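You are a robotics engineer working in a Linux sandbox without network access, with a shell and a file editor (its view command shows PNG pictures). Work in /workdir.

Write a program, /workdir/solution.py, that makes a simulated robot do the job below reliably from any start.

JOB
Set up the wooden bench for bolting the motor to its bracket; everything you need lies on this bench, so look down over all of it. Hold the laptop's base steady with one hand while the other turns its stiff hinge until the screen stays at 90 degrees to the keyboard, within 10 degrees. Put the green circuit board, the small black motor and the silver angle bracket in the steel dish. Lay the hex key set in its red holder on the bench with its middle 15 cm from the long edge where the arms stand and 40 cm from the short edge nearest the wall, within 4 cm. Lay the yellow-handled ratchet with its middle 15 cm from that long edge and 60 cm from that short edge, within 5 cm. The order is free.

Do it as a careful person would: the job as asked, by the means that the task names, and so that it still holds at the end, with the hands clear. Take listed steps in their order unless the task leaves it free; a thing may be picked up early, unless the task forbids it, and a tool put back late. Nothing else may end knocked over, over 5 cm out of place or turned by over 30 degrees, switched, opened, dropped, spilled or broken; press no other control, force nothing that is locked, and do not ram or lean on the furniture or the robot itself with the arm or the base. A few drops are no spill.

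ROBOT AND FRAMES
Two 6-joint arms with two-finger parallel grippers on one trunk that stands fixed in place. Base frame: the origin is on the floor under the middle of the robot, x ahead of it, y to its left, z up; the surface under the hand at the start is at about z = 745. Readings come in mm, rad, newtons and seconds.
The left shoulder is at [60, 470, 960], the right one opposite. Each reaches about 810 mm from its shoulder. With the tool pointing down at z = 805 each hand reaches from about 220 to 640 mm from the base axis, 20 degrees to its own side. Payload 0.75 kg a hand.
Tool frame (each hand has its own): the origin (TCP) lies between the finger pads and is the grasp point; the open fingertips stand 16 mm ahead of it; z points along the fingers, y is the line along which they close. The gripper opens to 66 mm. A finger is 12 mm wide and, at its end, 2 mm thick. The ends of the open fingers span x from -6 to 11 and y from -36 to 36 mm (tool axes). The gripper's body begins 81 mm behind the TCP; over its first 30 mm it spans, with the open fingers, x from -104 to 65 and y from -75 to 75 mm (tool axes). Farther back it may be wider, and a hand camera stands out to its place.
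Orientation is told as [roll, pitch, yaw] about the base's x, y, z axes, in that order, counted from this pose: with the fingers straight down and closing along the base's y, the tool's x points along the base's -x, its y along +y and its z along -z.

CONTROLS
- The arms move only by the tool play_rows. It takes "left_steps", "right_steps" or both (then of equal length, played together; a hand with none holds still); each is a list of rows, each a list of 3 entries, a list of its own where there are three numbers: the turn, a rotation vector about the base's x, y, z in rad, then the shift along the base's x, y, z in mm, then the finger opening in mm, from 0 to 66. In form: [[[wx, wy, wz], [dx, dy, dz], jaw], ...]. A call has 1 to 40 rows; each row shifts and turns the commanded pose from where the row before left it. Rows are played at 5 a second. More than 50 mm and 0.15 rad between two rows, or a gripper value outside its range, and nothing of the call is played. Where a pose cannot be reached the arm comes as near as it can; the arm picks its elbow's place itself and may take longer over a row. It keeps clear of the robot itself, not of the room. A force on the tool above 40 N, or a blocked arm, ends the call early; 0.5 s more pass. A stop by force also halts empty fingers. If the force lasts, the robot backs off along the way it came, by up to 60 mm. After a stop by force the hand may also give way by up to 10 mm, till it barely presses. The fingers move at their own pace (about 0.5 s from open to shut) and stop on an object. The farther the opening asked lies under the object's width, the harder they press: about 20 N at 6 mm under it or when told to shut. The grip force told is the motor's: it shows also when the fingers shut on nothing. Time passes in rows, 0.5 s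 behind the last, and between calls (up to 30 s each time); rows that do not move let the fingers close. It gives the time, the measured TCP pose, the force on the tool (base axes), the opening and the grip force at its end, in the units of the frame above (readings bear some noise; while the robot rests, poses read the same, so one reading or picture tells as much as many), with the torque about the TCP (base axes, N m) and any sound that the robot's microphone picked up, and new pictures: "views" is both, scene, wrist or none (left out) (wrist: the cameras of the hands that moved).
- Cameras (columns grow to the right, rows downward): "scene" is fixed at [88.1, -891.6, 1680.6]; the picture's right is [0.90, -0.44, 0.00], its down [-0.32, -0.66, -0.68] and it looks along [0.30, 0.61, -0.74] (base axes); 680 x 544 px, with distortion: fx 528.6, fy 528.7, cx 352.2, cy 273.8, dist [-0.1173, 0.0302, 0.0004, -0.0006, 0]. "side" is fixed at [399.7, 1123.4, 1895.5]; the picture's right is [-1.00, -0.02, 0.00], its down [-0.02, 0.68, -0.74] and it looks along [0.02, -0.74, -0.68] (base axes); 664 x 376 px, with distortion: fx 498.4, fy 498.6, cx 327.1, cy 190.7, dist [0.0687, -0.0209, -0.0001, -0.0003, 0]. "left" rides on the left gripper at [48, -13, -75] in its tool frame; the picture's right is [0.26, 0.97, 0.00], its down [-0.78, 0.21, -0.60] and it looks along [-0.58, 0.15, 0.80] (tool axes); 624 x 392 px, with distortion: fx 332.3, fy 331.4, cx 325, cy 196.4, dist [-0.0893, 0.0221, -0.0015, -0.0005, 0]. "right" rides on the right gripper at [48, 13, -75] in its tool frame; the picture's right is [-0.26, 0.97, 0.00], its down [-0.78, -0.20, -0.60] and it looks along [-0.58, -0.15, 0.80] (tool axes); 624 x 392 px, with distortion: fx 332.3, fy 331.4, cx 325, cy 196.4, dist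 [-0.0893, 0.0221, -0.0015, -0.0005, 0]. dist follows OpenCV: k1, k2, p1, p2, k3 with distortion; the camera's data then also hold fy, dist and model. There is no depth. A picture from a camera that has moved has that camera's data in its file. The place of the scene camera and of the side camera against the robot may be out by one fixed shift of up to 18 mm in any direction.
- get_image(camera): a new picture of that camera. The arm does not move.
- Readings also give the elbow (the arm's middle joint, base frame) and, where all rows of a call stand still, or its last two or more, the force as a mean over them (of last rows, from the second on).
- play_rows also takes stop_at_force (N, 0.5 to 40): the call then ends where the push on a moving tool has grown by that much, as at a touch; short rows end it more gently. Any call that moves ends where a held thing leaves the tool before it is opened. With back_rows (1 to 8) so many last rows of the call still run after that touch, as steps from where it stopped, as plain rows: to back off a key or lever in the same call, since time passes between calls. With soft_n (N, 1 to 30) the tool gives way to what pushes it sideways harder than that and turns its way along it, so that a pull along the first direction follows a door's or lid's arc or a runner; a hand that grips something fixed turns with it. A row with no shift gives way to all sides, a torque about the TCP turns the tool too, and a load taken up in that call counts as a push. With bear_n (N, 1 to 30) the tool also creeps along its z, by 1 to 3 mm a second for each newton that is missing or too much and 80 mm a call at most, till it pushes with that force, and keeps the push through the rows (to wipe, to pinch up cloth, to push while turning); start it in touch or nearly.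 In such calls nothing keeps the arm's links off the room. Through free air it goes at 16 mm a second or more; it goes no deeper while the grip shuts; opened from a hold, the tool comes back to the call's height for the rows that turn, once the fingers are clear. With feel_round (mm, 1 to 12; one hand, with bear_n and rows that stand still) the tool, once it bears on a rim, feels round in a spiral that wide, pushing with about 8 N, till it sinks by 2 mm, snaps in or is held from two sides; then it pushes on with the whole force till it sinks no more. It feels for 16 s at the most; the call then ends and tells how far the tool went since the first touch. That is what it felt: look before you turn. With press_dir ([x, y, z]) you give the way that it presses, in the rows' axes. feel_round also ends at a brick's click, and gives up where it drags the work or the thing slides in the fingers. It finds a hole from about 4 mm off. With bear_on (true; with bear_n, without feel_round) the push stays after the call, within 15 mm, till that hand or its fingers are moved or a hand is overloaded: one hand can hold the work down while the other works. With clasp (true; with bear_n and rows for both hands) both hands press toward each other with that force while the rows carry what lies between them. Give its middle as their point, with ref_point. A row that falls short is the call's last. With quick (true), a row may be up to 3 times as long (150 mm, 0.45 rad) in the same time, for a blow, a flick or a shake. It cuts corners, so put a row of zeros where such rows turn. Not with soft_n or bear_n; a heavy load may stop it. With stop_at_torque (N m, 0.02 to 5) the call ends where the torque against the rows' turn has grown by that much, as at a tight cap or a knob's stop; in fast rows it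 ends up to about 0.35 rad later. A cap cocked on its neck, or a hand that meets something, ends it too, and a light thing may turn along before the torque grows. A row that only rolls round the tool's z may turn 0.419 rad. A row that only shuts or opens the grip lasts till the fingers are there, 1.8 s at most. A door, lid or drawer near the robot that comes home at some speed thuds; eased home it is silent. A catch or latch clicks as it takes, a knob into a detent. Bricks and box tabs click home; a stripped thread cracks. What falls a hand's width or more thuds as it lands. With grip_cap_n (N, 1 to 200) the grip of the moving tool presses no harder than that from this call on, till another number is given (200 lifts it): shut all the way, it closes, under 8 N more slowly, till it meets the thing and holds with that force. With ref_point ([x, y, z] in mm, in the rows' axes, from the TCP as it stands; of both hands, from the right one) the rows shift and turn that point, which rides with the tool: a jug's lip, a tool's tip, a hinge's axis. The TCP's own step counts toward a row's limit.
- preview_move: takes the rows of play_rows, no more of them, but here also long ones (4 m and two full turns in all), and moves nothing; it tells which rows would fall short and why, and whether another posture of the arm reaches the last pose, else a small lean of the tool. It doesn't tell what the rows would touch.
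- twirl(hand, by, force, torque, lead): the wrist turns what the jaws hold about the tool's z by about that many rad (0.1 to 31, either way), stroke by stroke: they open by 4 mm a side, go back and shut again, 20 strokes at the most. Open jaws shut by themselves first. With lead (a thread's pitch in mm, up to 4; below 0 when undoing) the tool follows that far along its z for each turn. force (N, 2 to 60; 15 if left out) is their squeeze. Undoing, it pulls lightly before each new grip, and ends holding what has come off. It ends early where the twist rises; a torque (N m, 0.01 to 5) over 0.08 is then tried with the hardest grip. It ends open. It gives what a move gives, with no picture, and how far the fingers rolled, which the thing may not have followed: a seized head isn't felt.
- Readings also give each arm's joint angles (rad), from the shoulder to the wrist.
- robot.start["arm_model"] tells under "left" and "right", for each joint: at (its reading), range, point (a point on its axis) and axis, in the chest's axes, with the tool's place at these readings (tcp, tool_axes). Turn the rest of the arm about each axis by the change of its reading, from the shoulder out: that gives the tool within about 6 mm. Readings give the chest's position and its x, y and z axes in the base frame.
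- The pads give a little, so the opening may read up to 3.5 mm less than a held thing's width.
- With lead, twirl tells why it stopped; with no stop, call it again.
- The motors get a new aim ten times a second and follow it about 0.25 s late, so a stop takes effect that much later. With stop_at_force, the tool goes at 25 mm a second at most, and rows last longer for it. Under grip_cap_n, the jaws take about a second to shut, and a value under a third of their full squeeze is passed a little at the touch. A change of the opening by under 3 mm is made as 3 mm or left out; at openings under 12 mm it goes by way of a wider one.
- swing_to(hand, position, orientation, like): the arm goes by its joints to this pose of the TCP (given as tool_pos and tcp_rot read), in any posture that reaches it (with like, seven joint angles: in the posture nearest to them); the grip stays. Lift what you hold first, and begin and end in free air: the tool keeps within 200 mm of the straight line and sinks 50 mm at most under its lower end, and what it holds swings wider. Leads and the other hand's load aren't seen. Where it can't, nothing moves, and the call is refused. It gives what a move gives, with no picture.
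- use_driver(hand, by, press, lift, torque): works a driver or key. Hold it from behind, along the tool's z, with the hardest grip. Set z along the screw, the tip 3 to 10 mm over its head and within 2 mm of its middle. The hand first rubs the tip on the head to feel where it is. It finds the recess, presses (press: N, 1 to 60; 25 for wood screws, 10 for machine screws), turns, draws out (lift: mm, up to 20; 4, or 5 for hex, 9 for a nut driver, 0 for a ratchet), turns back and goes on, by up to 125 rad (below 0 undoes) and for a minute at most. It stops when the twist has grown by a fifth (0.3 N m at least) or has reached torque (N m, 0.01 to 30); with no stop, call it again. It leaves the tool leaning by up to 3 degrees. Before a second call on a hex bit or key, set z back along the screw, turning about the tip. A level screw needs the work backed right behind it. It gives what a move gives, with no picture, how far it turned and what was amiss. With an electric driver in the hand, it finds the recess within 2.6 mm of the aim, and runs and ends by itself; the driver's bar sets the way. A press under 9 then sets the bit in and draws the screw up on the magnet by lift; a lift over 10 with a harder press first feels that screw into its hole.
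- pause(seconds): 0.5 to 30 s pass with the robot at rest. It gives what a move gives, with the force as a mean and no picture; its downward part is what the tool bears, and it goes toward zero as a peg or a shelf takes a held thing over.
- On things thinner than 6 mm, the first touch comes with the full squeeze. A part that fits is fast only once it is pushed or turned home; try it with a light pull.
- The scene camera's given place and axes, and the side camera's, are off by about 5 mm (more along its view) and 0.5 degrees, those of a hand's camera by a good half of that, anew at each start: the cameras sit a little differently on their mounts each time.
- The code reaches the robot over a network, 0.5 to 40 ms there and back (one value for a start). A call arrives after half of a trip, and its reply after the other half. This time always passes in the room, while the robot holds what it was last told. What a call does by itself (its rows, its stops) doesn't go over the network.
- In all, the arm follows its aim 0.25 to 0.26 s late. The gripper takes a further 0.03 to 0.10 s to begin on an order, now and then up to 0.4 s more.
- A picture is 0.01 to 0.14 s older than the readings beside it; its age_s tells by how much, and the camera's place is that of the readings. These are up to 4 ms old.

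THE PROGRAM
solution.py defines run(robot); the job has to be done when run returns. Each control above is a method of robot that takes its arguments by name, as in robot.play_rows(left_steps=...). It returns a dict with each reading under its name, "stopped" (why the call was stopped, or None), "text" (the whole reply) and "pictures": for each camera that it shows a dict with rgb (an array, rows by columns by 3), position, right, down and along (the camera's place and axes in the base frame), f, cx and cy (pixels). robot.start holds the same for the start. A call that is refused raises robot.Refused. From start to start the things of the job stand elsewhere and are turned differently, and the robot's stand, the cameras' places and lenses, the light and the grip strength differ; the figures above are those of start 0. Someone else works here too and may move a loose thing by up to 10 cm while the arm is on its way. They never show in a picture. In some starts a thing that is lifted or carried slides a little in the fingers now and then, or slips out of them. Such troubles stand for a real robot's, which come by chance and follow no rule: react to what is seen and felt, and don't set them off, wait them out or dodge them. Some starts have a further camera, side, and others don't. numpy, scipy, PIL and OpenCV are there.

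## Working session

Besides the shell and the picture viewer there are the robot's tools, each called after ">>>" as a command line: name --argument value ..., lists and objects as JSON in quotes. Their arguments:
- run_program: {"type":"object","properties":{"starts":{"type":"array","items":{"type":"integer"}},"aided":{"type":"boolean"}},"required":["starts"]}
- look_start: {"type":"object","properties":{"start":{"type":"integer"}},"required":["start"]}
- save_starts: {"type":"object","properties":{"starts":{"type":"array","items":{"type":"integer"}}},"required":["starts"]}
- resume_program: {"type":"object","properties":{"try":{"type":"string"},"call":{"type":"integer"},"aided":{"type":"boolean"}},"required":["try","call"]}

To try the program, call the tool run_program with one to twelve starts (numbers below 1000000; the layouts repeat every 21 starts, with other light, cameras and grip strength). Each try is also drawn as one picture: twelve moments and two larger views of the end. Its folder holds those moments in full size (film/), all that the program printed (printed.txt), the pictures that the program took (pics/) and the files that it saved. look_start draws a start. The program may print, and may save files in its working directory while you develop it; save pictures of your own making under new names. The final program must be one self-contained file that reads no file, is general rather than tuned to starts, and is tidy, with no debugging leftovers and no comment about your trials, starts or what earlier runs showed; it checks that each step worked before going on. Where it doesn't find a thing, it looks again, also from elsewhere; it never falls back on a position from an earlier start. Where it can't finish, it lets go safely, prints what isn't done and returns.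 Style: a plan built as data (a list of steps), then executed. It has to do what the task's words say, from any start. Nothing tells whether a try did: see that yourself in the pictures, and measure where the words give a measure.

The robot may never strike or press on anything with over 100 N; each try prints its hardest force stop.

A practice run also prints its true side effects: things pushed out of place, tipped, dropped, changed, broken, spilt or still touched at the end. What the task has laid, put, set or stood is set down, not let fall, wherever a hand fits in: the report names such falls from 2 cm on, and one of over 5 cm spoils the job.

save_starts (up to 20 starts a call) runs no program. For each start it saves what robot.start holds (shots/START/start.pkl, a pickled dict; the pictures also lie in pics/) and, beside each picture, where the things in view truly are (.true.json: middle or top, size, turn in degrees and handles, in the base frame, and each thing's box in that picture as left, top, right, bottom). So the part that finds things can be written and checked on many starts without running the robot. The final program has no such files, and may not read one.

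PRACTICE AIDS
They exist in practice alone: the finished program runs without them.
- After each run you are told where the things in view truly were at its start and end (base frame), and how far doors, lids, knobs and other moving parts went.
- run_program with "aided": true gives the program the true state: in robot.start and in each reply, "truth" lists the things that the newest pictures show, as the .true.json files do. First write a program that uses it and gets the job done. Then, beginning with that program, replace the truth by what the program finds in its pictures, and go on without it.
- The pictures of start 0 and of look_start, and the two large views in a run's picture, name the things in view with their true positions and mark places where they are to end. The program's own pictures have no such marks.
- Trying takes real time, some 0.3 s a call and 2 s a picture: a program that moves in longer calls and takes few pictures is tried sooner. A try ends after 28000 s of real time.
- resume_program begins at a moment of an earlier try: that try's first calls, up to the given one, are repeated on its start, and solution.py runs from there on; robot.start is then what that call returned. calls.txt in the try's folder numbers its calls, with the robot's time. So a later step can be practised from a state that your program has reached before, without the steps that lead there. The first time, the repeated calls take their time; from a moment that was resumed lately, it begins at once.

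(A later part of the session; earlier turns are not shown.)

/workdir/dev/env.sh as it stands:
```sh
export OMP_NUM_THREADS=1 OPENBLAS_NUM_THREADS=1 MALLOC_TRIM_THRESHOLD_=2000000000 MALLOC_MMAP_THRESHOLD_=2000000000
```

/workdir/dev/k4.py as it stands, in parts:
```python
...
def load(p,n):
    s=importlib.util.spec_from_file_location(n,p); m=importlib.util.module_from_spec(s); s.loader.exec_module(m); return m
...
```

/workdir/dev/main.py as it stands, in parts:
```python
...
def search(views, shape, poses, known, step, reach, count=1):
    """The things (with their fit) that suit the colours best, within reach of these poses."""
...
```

>>> run_program --starts '[500001,500002,500003,500004,500005,500006,500007,500008,500009,500010,500011,500012]' --aided false

```text
start 500001: the program ran to its end; ended at 502 s after 163 calls; force stops 0; side effects: none; picture: runs/032_start500001/film.png
truly, at the start (base frame, mm): laptop middle [668.0, -111.0, 754.0], turned -4.0 degrees; laptop lid middle [654.0, -307.0, 857.0], turned to 130.3 degrees (shut 0.0, open 135.0); driver board middle [297.0, 40.0, 754.0], turned -2.0 degrees; steel parts dish middle [484.0, 144.0, 767.0], turned -123.0 degrees; stepper motor middle [214.0, -81.0, 774.0], turned -6.0 degrees; angle bracket middle [399.0, -101.0, 760.0], turned -116.0 degrees; hex key set middle [313.0, 181.0, 759.0], turned 111.0 degrees; packing bench top [475.0, -25.0, 745.0], turned -90.0 degrees; ratchet middle [257.0, -375.0, 761.0], turned -109.0 degrees; laptop power button middle [511.0, -200.0, 764.0], slid to -0.0 (shut 0.0, open 2.0)
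truly, at the end (base frame, mm): laptop middle [668.0, -111.0, 754.0], turned -4.0 degrees; laptop lid middle [660.0, -227.0, 886.0], turned to 87.8 degrees (shut 0.0, open 135.0); driver board middle [489.0, 122.0, 760.0], turned 148.0 degrees; steel parts dish middle [490.0, 131.0, 767.0], turned -125.0 degrees; stepper motor middle [510.0, 149.0, 779.0], turned 59.0 degrees; angle bracket middle [494.0, 116.0, 784.0], turned 149.0 degrees; hex key set middle [302.0, 119.0, 759.0], turned 90.0 degrees; packing bench top [475.0, -25.0, 745.0], turned -90.0 degrees; ratchet middle [309.0, -87.0, 761.0], turned 118.0 degrees
truly, parts that move: laptop lid turns from 0 (shut) to 135 (open) degrees: 130.3 at the start, 87.8 to 130.6 on the way, 87.8 at the end; laptop power button slides from 0 (shut) to 2 (open) mm: -0 at the start, -0 to -0 on the way, -0 at the end

start 500002: the program ran to its end; ended at 503 s after 175 calls; force stops 0; side effects: none; picture: runs/032_start500002/film.png
truly, at the start (base frame, mm): laptop middle [670.0, -123.0, 754.0], turned -180.0 degrees; laptop lid middle [669.0, 74.0, 857.0], turned to 130.3 degrees (shut 0.0, open 135.0); driver board middle [380.0, -45.0, 754.0], turned -33.0 degrees; steel parts dish middle [497.0, 333.0, 767.0], turned 29.0 degrees; stepper motor middle [425.0, -254.0, 774.0], turned -109.0 degrees; angle bracket middle [371.0, -160.0, 760.0], turned 53.0 degrees; hex key set middle [296.0, 308.0, 759.0], turned -52.0 degrees; packing bench top [525.0, -75.0, 745.0], turned -90.0 degrees; ratchet middle [406.0, -389.0, 761.0], turned 172.0 degrees
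truly, at the end (base frame, mm): laptop middle [670.0, -123.0, 754.0], turned -180.0 degrees; laptop lid middle [670.0, -3.0, 887.0], turned to 89.5 degrees (shut 0.0, open 135.0); driver board middle [488.0, 336.0, 758.0], turned 89.0 degrees; steel parts dish middle [498.0, 334.0, 767.0], turned 28.0 degrees; stepper motor middle [528.0, 335.0, 779.0], turned 180.0 degrees; angle bracket middle [479.0, 339.0, 782.0], turned 180.0 degrees; hex key set middle [353.0, 45.0, 759.0], turned -120.0 degrees; packing bench top [525.0, -75.0, 745.0], turned -90.0 degrees; ratchet middle [355.0, -151.0, 761.0], turned -120.0 degrees
truly, parts that move: laptop lid turns from 0 (shut) to 135 (open) degrees: 130.3 at the start, 89.5 to 130.6 on the way, 89.5 at the end; laptop power button slides from 0 (shut) to 2 (open) mm: -0 at the start, -0 to -0 on the way, -0 at the end

start 500003: the program ran to its end; ended at 484 s after 159 calls; force stops 0; side effects: none; picture: runs/032_start500003/film.png
truly, at the start (base frame, mm): laptop middle [647.0, -150.0, 754.0], turned 164.0 degrees; laptop lid middle [700.0, 39.0, 857.0], turned to 130.3 degrees (shut 0.0, open 135.0); driver board middle [374.0, -22.0, 754.0], turned -23.0 degrees; steel parts dish middle [466.0, 281.0, 767.0], turned 49.0 degrees; stepper motor middle [362.0, -281.0, 774.0], turned 150.0 degrees; angle bracket middle [277.0, -66.0, 760.0], turned -110.0 degrees; hex key set middle [241.0, 354.0, 759.0], turned 70.0 degrees; packing bench top [475.0, -75.0, 745.0], turned -90.0 degrees; ratchet middle [348.0, -497.0, 761.0], turned 82.0 degrees
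truly, at the end (base frame, mm): laptop middle [647.0, -150.0, 754.0], turned 164.0 degrees; laptop lid middle [679.0, -36.0, 887.0], turned to 88.7 degrees (shut 0.0, open 135.0); driver board middle [465.0, 285.0, 758.0], turned -134.0 degrees; steel parts dish middle [470.0, 279.0, 767.0], turned 50.0 degrees; stepper motor middle [493.0, 257.0, 779.0], turned -136.0 degrees; angle bracket middle [468.0, 286.0, 782.0], turned 44.0 degrees; hex key set middle [305.0, 43.0, 759.0], turned 86.0 degrees; packing bench top [475.0, -75.0, 745.0], turned -90.0 degrees; ratchet middle [300.0, -149.0, 761.0], turned -62.0 degrees
truly, parts that move: laptop lid turns from 0 (shut) to 135 (open) degrees: 130.3 at the start, 88.7 to 130.7 on the way, 88.7 at the end

start 500004: the program ran to its end; ended at 590 s after 210 calls; force stops 1, the hardest at 40 N; side effects: none; picture: runs/032_start500004/film.png
truly, at the start (base frame, mm): laptop middle [687.0, -221.0, 754.0], turned -91.0 degrees; laptop lid middle [490.0, -217.0, 857.0], turned to 130.3 degrees (shut 0.0, open 135.0); driver board middle [490.0, -123.0, 754.0], turned -77.0 degrees; steel parts dish middle [592.0, 113.0, 767.0], turned -5.0 degrees; stepper motor middle [343.0, -184.0, 774.0], turned -77.0 degrees; angle bracket middle [375.0, -18.0, 760.0], turned 22.0 degrees; hex key set middle [228.0, 27.0, 759.0], turned -76.0 degrees; packing bench top [525.0, -175.0, 745.0], turned -90.0 degrees; ratchet middle [406.0, -514.0, 761.0], turned 38.0 degrees
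truly, at the end (base frame, mm): laptop middle [687.0, -221.0, 754.0], turned -91.0 degrees; laptop lid middle [564.0, -219.0, 886.0], turned to 90.8 degrees (shut 0.0, open 135.0); driver board middle [591.0, 119.0, 758.0], turned -180.0 degrees; steel parts dish middle [593.0, 109.0, 767.0], turned -8.0 degrees; stepper motor middle [591.0, 78.0, 779.0], turned -179.0 degrees; angle bracket middle [600.0, 117.0, 782.0], turned -1.0 degrees; hex key set middle [350.0, -49.0, 759.0], turned -85.0 degrees; packing bench top [525.0, -175.0, 745.0], turned -90.0 degrees; ratchet middle [352.0, -256.0, 761.0], turned -137.0 degrees
truly, parts that move: laptop lid turns from 0 (shut) to 135 (open) degrees: 130.3 at the start, 90.8 to 130.5 on the way, 90.8 at the end; laptop power button slides from 0 (shut) to 2 (open) mm: -0 at the start, -0 to -0 on the way, -0 at the end
put the motor in the dish: the left hand does not reach [ 342. -182.  774.]
put the motor in the dish: the motor lies otherwise than planned
put the motor in the dish: the motor lies otherwise than planned
lay the hex key set at its place: what the right hand held has slipped

start 500005: the program ran to its end; ended at 480 s after 158 calls; force stops 0; side effects: none; picture: runs/032_start500005/film.png
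truly, at the start (base frame, mm): laptop middle [634.0, -66.0, 754.0], turned -8.0 degrees; laptop lid middle [608.0, -261.0, 857.0], turned to 130.3 degrees (shut 0.0, open 135.0); driver board middle [356.0, 105.0, 754.0], turned -30.0 degrees; steel parts dish middle [441.0, 320.0, 767.0], turned 70.0 degrees; stepper motor middle [286.0, -231.0, 774.0], turned 8.0 degrees; angle bracket middle [252.0, 11.0, 760.0], turned -10.0 degrees; hex key set middle [252.0, 293.0, 759.0], turned -114.0 degrees; packing bench top [475.0, -25.0, 745.0], turned -90.0 degrees; ratchet middle [438.0, -414.0, 761.0], turned 121.0 degrees; laptop power button middle [472.0, -145.0, 764.0], slid to -0.0 (shut 0.0, open 2.0)
truly, at the end (base frame, mm): laptop middle [634.0, -66.0, 754.0], turned -8.0 degrees; laptop lid middle [618.0, -185.0, 887.0], turned to 89.4 degrees (shut 0.0, open 135.0); driver board middle [442.0, 332.0, 758.0], turned -3.0 degrees; steel parts dish middle [441.0, 322.0, 767.0], turned 70.0 degrees; stepper motor middle [438.0, 294.0, 779.0], turned 0.0 degrees; angle bracket middle [432.0, 343.0, 782.0], turned -91.0 degrees; hex key set middle [306.0, 94.0, 759.0], turned -105.0 degrees; packing bench top [475.0, -25.0, 745.0], turned -90.0 degrees; ratchet middle [303.0, -109.0, 761.0], turned -59.0 degrees
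truly, parts that move: laptop lid turns from 0 (shut) to 135 (open) degrees: 130.3 at the start, 89.4 to 130.7 on the way, 89.4 at the end; laptop power button slides from 0 (shut) to 2 (open) mm: -0 at the start, -0 to -0 on the way, -0 at the end

start 500006: the program ran to its end; ended at 741 s after 250 calls; force stops 1, the hardest at 40 N; side effects: none; picture: runs/032_start500006/film.png
truly, at the start (base frame, mm): laptop middle [641.0, 296.0, 754.0], turned -130.0 degrees; laptop lid middle [489.0, 421.0, 857.0], turned to 130.3 degrees (shut 0.0, open 135.0); driver board middle [392.0, 201.0, 754.0], turned 29.0 degrees; steel parts dish middle [329.0, 390.0, 767.0], turned -120.0 degrees; stepper motor middle [435.0, -22.0, 774.0], turned -93.0 degrees; angle bracket middle [486.0, 110.0, 760.0], turned -6.0 degrees; hex key set middle [234.0, 104.0, 759.0], turned -174.0 degrees; packing bench top [566.0, 177.0, 745.0], turned -45.0 degrees; ratchet middle [629.0, -133.0, 761.0], turned -45.0 degrees
truly, at the end (base frame, mm): laptop middle [633.0, 280.0, 754.0], turned -130.0 degrees; laptop lid middle [542.0, 357.0, 887.0], turned to 89.3 degrees (shut 0.0, open 135.0); driver board middle [327.0, 378.0, 760.0], turned 150.0 degrees; steel parts dish middle [331.0, 388.0, 767.0], turned -120.0 degrees; stepper motor middle [347.0, 411.0, 780.0], turned 60.0 degrees; angle bracket middle [320.0, 374.0, 784.0], turned -121.0 degrees; hex key set middle [355.0, 142.0, 759.0], turned 134.0 degrees; packing bench top [566.0, 177.0, 745.0], turned -45.0 degrees; ratchet middle [499.0, 3.0, 761.0], turned 15.0 degrees
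truly, parts that move: laptop lid turns from 0 (shut) to 135 (open) degrees: 130.3 at the start, 89.3 to 135 on the way, 89.3 at the end; laptop power button slides from 0 (shut) to 2 (open) mm: -0 at the start, -0 to -0 on the way, -0 at the end

start 500007: the program ran to its end; ended at 431 s after 138 calls; force stops 0; side effects: none; picture: runs/032_start500007/film.png
truly, at the start (base frame, mm): laptop middle [646.0, -160.0, 754.0], turned -82.0 degrees; laptop lid middle [451.0, -187.0, 857.0], turned to 130.3 degrees (shut 0.0, open 135.0); driver board middle [368.0, -15.0, 754.0], turned 27.0 degrees; steel parts dish middle [443.0, 271.0, 767.0], turned -123.0 degrees; stepper motor middle [313.0, -101.0, 774.0], turned 20.0 degrees; angle bracket middle [382.0, -103.0, 760.0], turned -53.0 degrees; hex key set middle [289.0, 177.0, 759.0], turned -91.0 degrees; packing bench top [475.0, -125.0, 745.0], turned -90.0 degrees; ratchet middle [320.0, -318.0, 761.0], turned 5.0 degrees
truly, at the end (base frame, mm): laptop middle [646.0, -160.0, 754.0], turned -82.0 degrees; laptop lid middle [523.0, -177.0, 886.0], turned to 91.7 degrees (shut 0.0, open 135.0); driver board middle [432.0, 260.0, 760.0], turned -46.0 degrees; steel parts dish middle [440.0, 269.0, 767.0], turned -123.0 degrees; stepper motor middle [468.0, 291.0, 782.0], turned 137.0 degrees; angle bracket middle [436.0, 252.0, 784.0], turned 45.0 degrees; hex key set middle [300.0, -11.0, 759.0], turned -89.0 degrees; packing bench top [475.0, -125.0, 745.0], turned -90.0 degrees; ratchet middle [302.0, -200.0, 761.0], turned 60.0 degrees
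truly, parts that move: laptop lid turns from 0 (shut) to 135 (open) degrees: 130.3 at the start, 91.7 to 130.5 on the way, 91.7 at the end; laptop power button slides from 0 (shut) to 2 (open) mm: -0 at the start, -0 to -0 on the way, -0 at the end
lay the ratchet at its place: the ratchet lies otherwise than planned
lay the ratchet at its place: the ratchet lies otherwise than planned

start 500008: the program ran to its end; ended at 557 s after 186 calls; force stops 0; side effects: none; picture: runs/032_start500008/film.png
truly, at the start (base frame, mm): laptop middle [630.0, -130.0, 754.0], turned -90.0 degrees; laptop lid middle [433.0, -130.0, 857.0], turned to 130.3 degrees (shut 0.0, open 135.0); driver board middle [255.0, -15.0, 754.0], turned -142.0 degrees; steel parts dish middle [436.0, 175.0, 767.0], turned 72.0 degrees; stepper motor middle [288.0, -230.0, 774.0], turned -69.0 degrees; angle bracket middle [455.0, 2.0, 760.0], turned 9.0 degrees; hex key set middle [247.0, 189.0, 759.0], turned 111.0 degrees; packing bench top [525.0, -125.0, 745.0], turned -90.0 degrees; ratchet middle [340.0, -420.0, 761.0], turned -98.0 degrees
truly, at the end (base frame, mm): laptop middle [630.0, -130.0, 754.0], turned -90.0 degrees; laptop lid middle [512.0, -130.0, 887.0], turned to 88.8 degrees (shut 0.0, open 135.0); driver board middle [452.0, 166.0, 758.0], turned -91.0 degrees; steel parts dish middle [443.0, 168.0, 767.0], turned 74.0 degrees; stepper motor middle [409.0, 162.0, 783.0], turned 0.0 degrees; angle bracket middle [452.0, 170.0, 783.0], turned -90.0 degrees; hex key set middle [344.0, 6.0, 759.0], turned -148.0 degrees; packing bench top [525.0, -125.0, 745.0], turned -90.0 degrees; ratchet middle [338.0, -195.0, 761.0], turned 61.0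 degrees
truly, parts that move: laptop lid turns from 0 (shut) to 135 (open) degrees: 130.3 at the start, 88.8 to 130.5 on the way, 88.8 at the end; laptop power button slides from 0 (shut) to 2 (open) mm: -0 at the start, -0 to -0 on the way, -0 at the end
put the motor in the dish: the motor lies otherwise than planned
put the motor in the dish: the motor lies otherwise than planned
put the angle bracket in the dish: the angle bracket lies otherwise than planned
lay the ratchet at its place: the ratchet is not where it was

start 500009: the program ran to its end; ended at 538 s after 183 calls; force stops 1, the hardest at 40 N; side effects: none; picture: runs/032_start500009/film.png
truly, at the start (base frame, mm): laptop middle [668.0, -114.0, 754.0], turned -72.0 degrees; laptop lid middle [481.0, -174.0, 857.0], turned to 130.3 degrees (shut 0.0, open 135.0); driver board middle [345.0, 40.0, 754.0], turned -51.0 degrees; steel parts dish middle [455.0, 218.0, 767.0], turned 115.0 degrees; stepper motor middle [223.0, -161.0, 774.0], turned -87.0 degrees; angle bracket middle [309.0, -174.0, 760.0], turned 141.0 degrees; hex key set middle [294.0, 307.0, 759.0], turned -5.0 degrees; packing bench top [475.0, -125.0, 745.0], turned -90.0 degrees; ratchet middle [390.0, -429.0, 761.0], turned 33.0 degrees
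truly, at the end (base frame, mm): laptop middle [668.0, -114.0, 754.0], turned -72.0 degrees; laptop lid middle [558.0, -149.0, 886.0], turned to 87.6 degrees (shut 0.0, open 135.0); driver board middle [457.0, 200.0, 760.0], turned -5.0 degrees; steel parts dish middle [457.0, 213.0, 767.0], turned 110.0 degrees; stepper motor middle [467.0, 239.0, 779.0], turned 2.0 degrees; angle bracket middle [462.0, 193.0, 785.0], turned 91.0 degrees; hex key set middle [294.0, -10.0, 759.0], turned -106.0 degrees; packing bench top [475.0, -125.0, 745.0], turned -90.0 degrees; ratchet middle [293.0, -202.0, 761.0], turned -59.0 degrees
truly, parts that move: laptop lid turns from 0 (shut) to 135 (open) degrees: 130.3 at the start, 87.6 to 130.5 on the way, 87.6 at the end; laptop power button slides from 0 (shut) to 2 (open) mm: -0 at the start, -0 to -0 on the way, -0 at the end

start 500010: the program ran to its end; ended at 534 s after 177 calls; force stops 0; side effects: none; picture: runs/032_start500010/film.png
truly, at the start (base frame, mm): laptop middle [671.0, -146.0, 754.0], turned -78.0 degrees; laptop lid middle [479.0, -188.0, 857.0], turned to 130.3 degrees (shut 0.0, open 135.0); driver board middle [365.0, 43.0, 754.0], turned -126.0 degrees; steel parts dish middle [535.0, 221.0, 767.0], turned -14.0 degrees; stepper motor middle [417.0, -145.0, 774.0], turned 14.0 degrees; angle bracket middle [470.0, -75.0, 760.0], turned 93.0 degrees; hex key set middle [251.0, 92.0, 759.0], turned -9.0 degrees; packing bench top [525.0, -75.0, 745.0], turned -90.0 degrees; ratchet middle [410.0, -452.0, 761.0], turned 154.0 degrees
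truly, at the end (base frame, mm): laptop middle [671.0, -146.0, 754.0], turned -78.0 degrees; laptop lid middle [551.0, -172.0, 886.0], turned to 90.8 degrees (shut 0.0, open 135.0); driver board middle [526.0, 210.0, 758.0], turned 150.0 degrees; steel parts dish middle [532.0, 219.0, 767.0], turned -14.0 degrees; stepper motor middle [550.0, 241.0, 779.0], turned 60.0 degrees; angle bracket middle [526.0, 205.0, 782.0], turned 149.0 degrees; hex key set middle [354.0, 45.0, 759.0], turned 89.0 degrees; packing bench top [525.0, -75.0, 745.0], turned -90.0 degrees; ratchet middle [353.0, -147.0, 761.0], turned -46.0 degrees
truly, parts that move: laptop lid turns from 0 (shut) to 135 (open) degrees: 130.3 at the start, 90.8 to 130.5 on the way, 90.8 at the end; laptop power button slides from 0 (shut) to 2 (open) mm: -0 at the start, -0 to -0 on the way, -0 at the end

start 500011: the program ran to its end; ended at 496 s after 178 calls; force stops 0; side effects: none; picture: runs/032_start500011/film.png
truly, at the start (base frame, mm): laptop middle [671.0, -120.0, 754.0], turned -124.0 degrees; laptop lid middle [508.0, -10.0, 857.0], turned to 130.3 degrees (shut 0.0, open 135.0); driver board middle [367.0, 38.0, 754.0], turned -120.0 degrees; steel parts dish middle [566.0, 217.0, 767.0], turned -175.0 degrees; stepper motor middle [276.0, -322.0, 774.0], turned -157.0 degrees; angle bracket middle [263.0, -99.0, 760.0], turned -153.0 degrees; hex key set middle [362.0, 302.0, 759.0], turned 55.0 degrees; packing bench top [525.0, -125.0, 745.0], turned -90.0 degrees; ratchet middle [356.0, -417.0, 761.0], turned 74.0 degrees
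truly, at the end (base frame, mm): laptop middle [671.0, -120.0, 754.0], turned -124.0 degrees; laptop lid middle [574.0, -54.0, 887.0], turned to 88.3 degrees (shut 0.0, open 135.0); driver board middle [558.0, 222.0, 758.0], turned 62.0 degrees; steel parts dish middle [567.0, 216.0, 767.0], turned -174.0 degrees; stepper motor middle [590.0, 200.0, 779.0], turned -119.0 degrees; angle bracket middle [557.0, 221.0, 782.0], turned 61.0 degrees; hex key set middle [353.0, -5.0, 759.0], turned 60.0 degrees; packing bench top [525.0, -125.0, 745.0], turned -90.0 degrees; ratchet middle [348.0, -202.0, 761.0], turned 134.0 degrees
truly, parts that move: laptop lid turns from 0 (shut) to 135 (open) degrees: 130.3 at the start, 88.3 to 130.5 on the way, 88.3 at the end; laptop power button slides from 0 (shut) to 2 (open) mm: -0 at the start, -0 to -0 on the way, -0 at the end
put the circuit board in the dish: the circuit board lies otherwise than planned
put the motor in the dish: the motor lies otherwise than planned

start 500012: the program ran to its end; ended at 528 s after 196 calls; force stops 0; side effects: none; picture: runs/032_start500012/film.png
truly, at the start (base frame, mm): laptop middle [715.0, -204.0, 754.0], turned -94.0 degrees; laptop lid middle [519.0, -191.0, 857.0], turned to 130.3 degrees (shut 0.0, open 135.0); driver board middle [357.0, -182.0, 754.0], turned 80.0 degrees; steel parts dish middle [553.0, 153.0, 767.0], turned 111.0 degrees; stepper motor middle [450.0, -321.0, 774.0], turned 113.0 degrees; angle bracket middle [505.0, -254.0, 760.0], turned 92.0 degrees; hex key set middle [343.0, 40.0, 759.0], turned -52.0 degrees; ratchet middle [325.0, -471.0, 761.0], turned 165.0 degrees
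truly, at the end (base frame, mm): laptop middle [715.0, -204.0, 754.0], turned -94.0 degrees; laptop lid middle [594.0, -196.0, 886.0], turned to 90.1 degrees (shut 0.0, open 135.0); driver board middle [543.0, 153.0, 758.0], turned -90.0 degrees; steel parts dish middle [553.0, 153.0, 767.0], turned 111.0 degrees; stepper motor middle [580.0, 153.0, 779.0], turned 90.0 degrees; angle bracket middle [535.0, 145.0, 782.0], turned 1.0 degrees; hex key set middle [400.0, -93.0, 759.0], turned -89.0 degrees; packing bench top [575.0, -225.0, 745.0], turned -90.0 degrees; ratchet middle [400.0, -296.0, 761.0], turned -150.0 degrees
truly, parts that move: laptop lid turns from 0 (shut) to 135 (open) degrees: 130.3 at the start, 90.1 to 130.5 on the way, 90.1 at the end; laptop power button slides from 0 (shut) to 2 (open) mm: -0 at the start, -0 to -0 on the way, -0 at the end
```

```bash
cd /workdir && . dev/env.sh && python - <<'EOF'
from PIL import Image, ImageDraw
import glob, json, numpy as np, re
# last hand picture that shows the dish near its centre, for each of the last twelve tries
dish={500001:(490,131),500002:(498,334),500003:(470,279),500004:(593,109),500005:(441,322),500006:(331,388),500007:(440,269),500008:(443,168),500009:(457,213),500010:(532,219),500011:(567,216),500012:(553,153)}
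m=Image.new('RGB',(468*4,294*3))
for i,(s,p) in enumerate(dish.items()):
    best=None
    for f in sorted(glob.glob(f'runs/032_start{s}/pics/*.json')):
        if not re.search('left|right',f): continue
        c=json.load(open(f)); d=np.array([*p,765])-np.array(c['position'])
        z=d@c['along']
        if 60<z<230 and abs(d@c['right'])/z<0.45 and abs(d@c['down'])/z<0.5: best=f
    im=Image.open(best[:-4]+'png').convert('RGB').resize((468,294))
    ImageDraw.Draw(im).text((5,280),f'{s} {best.split("/")[-1]}',fill='yellow')
    m.paste(im,((i%4)*468,(i//4)*294))
m.save('dev/m.png')
EOF
```

```text
(no output)
```

View /workdir/dev/m.png

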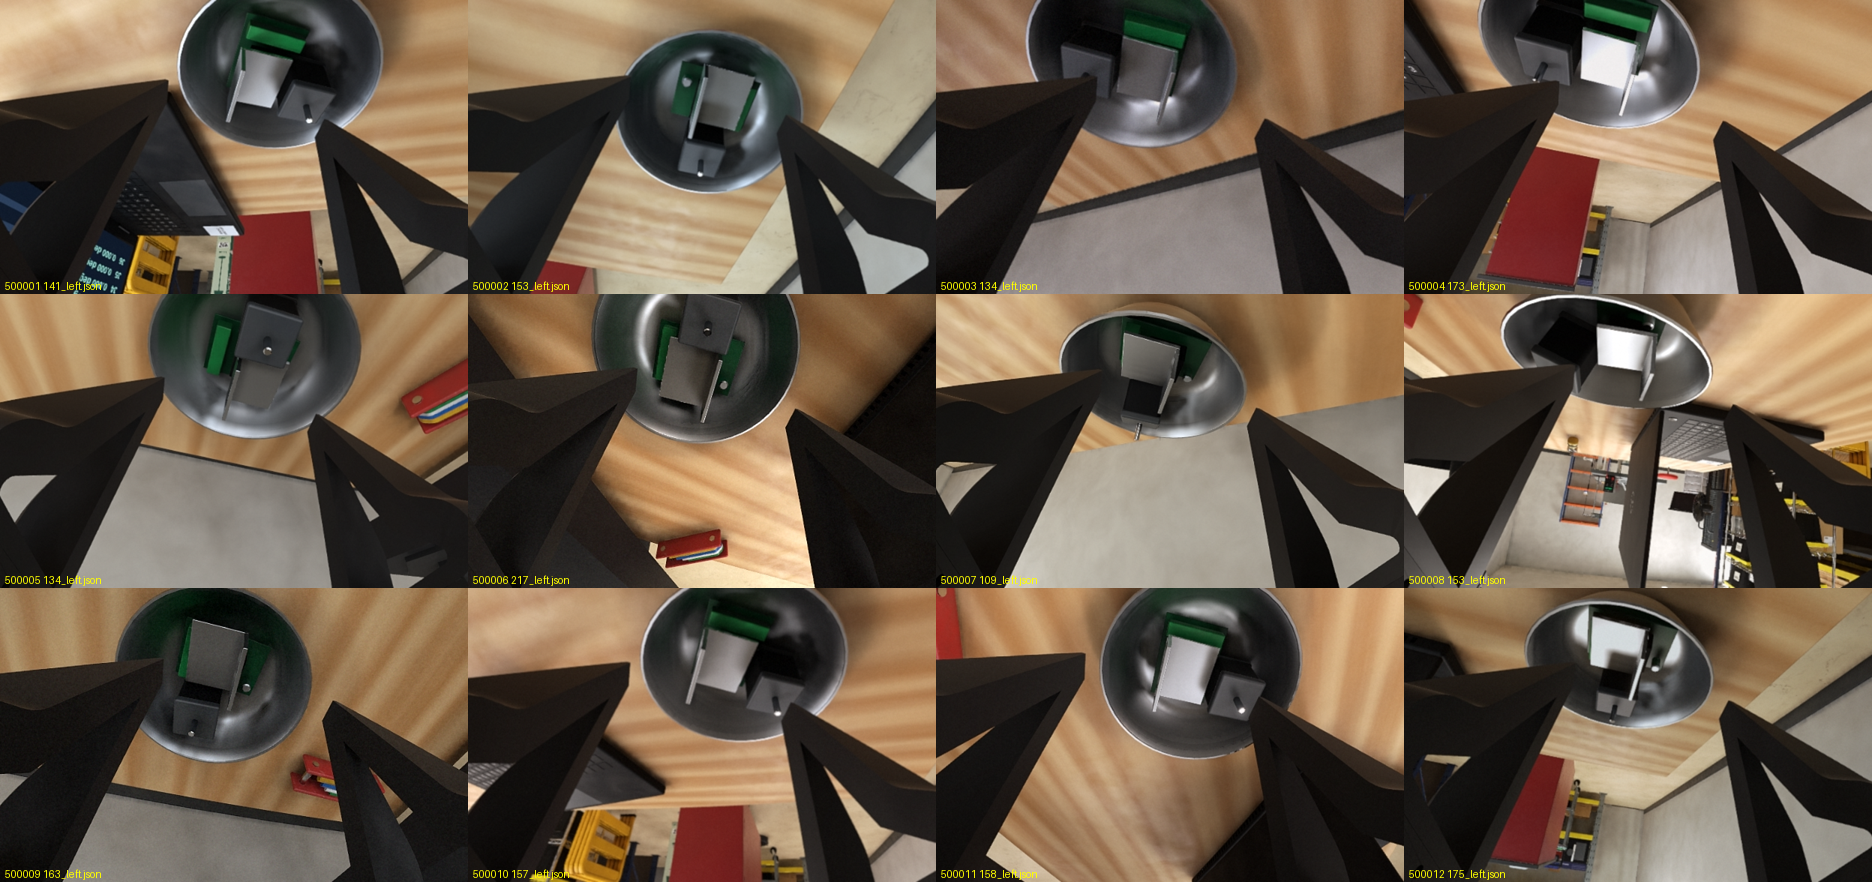

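```bash
cd /workdir && cmp solution.py dev/solution_030.py && cmp dev/main.py dev/solution_030.py && cat > solution.py <<'EOF'
import sys; sys.path.insert(0,'/workdir/dev')
import diag
def run(robot): diag.run(robot,2,scene_only=True)
EOF
```

```text
(no output)
```

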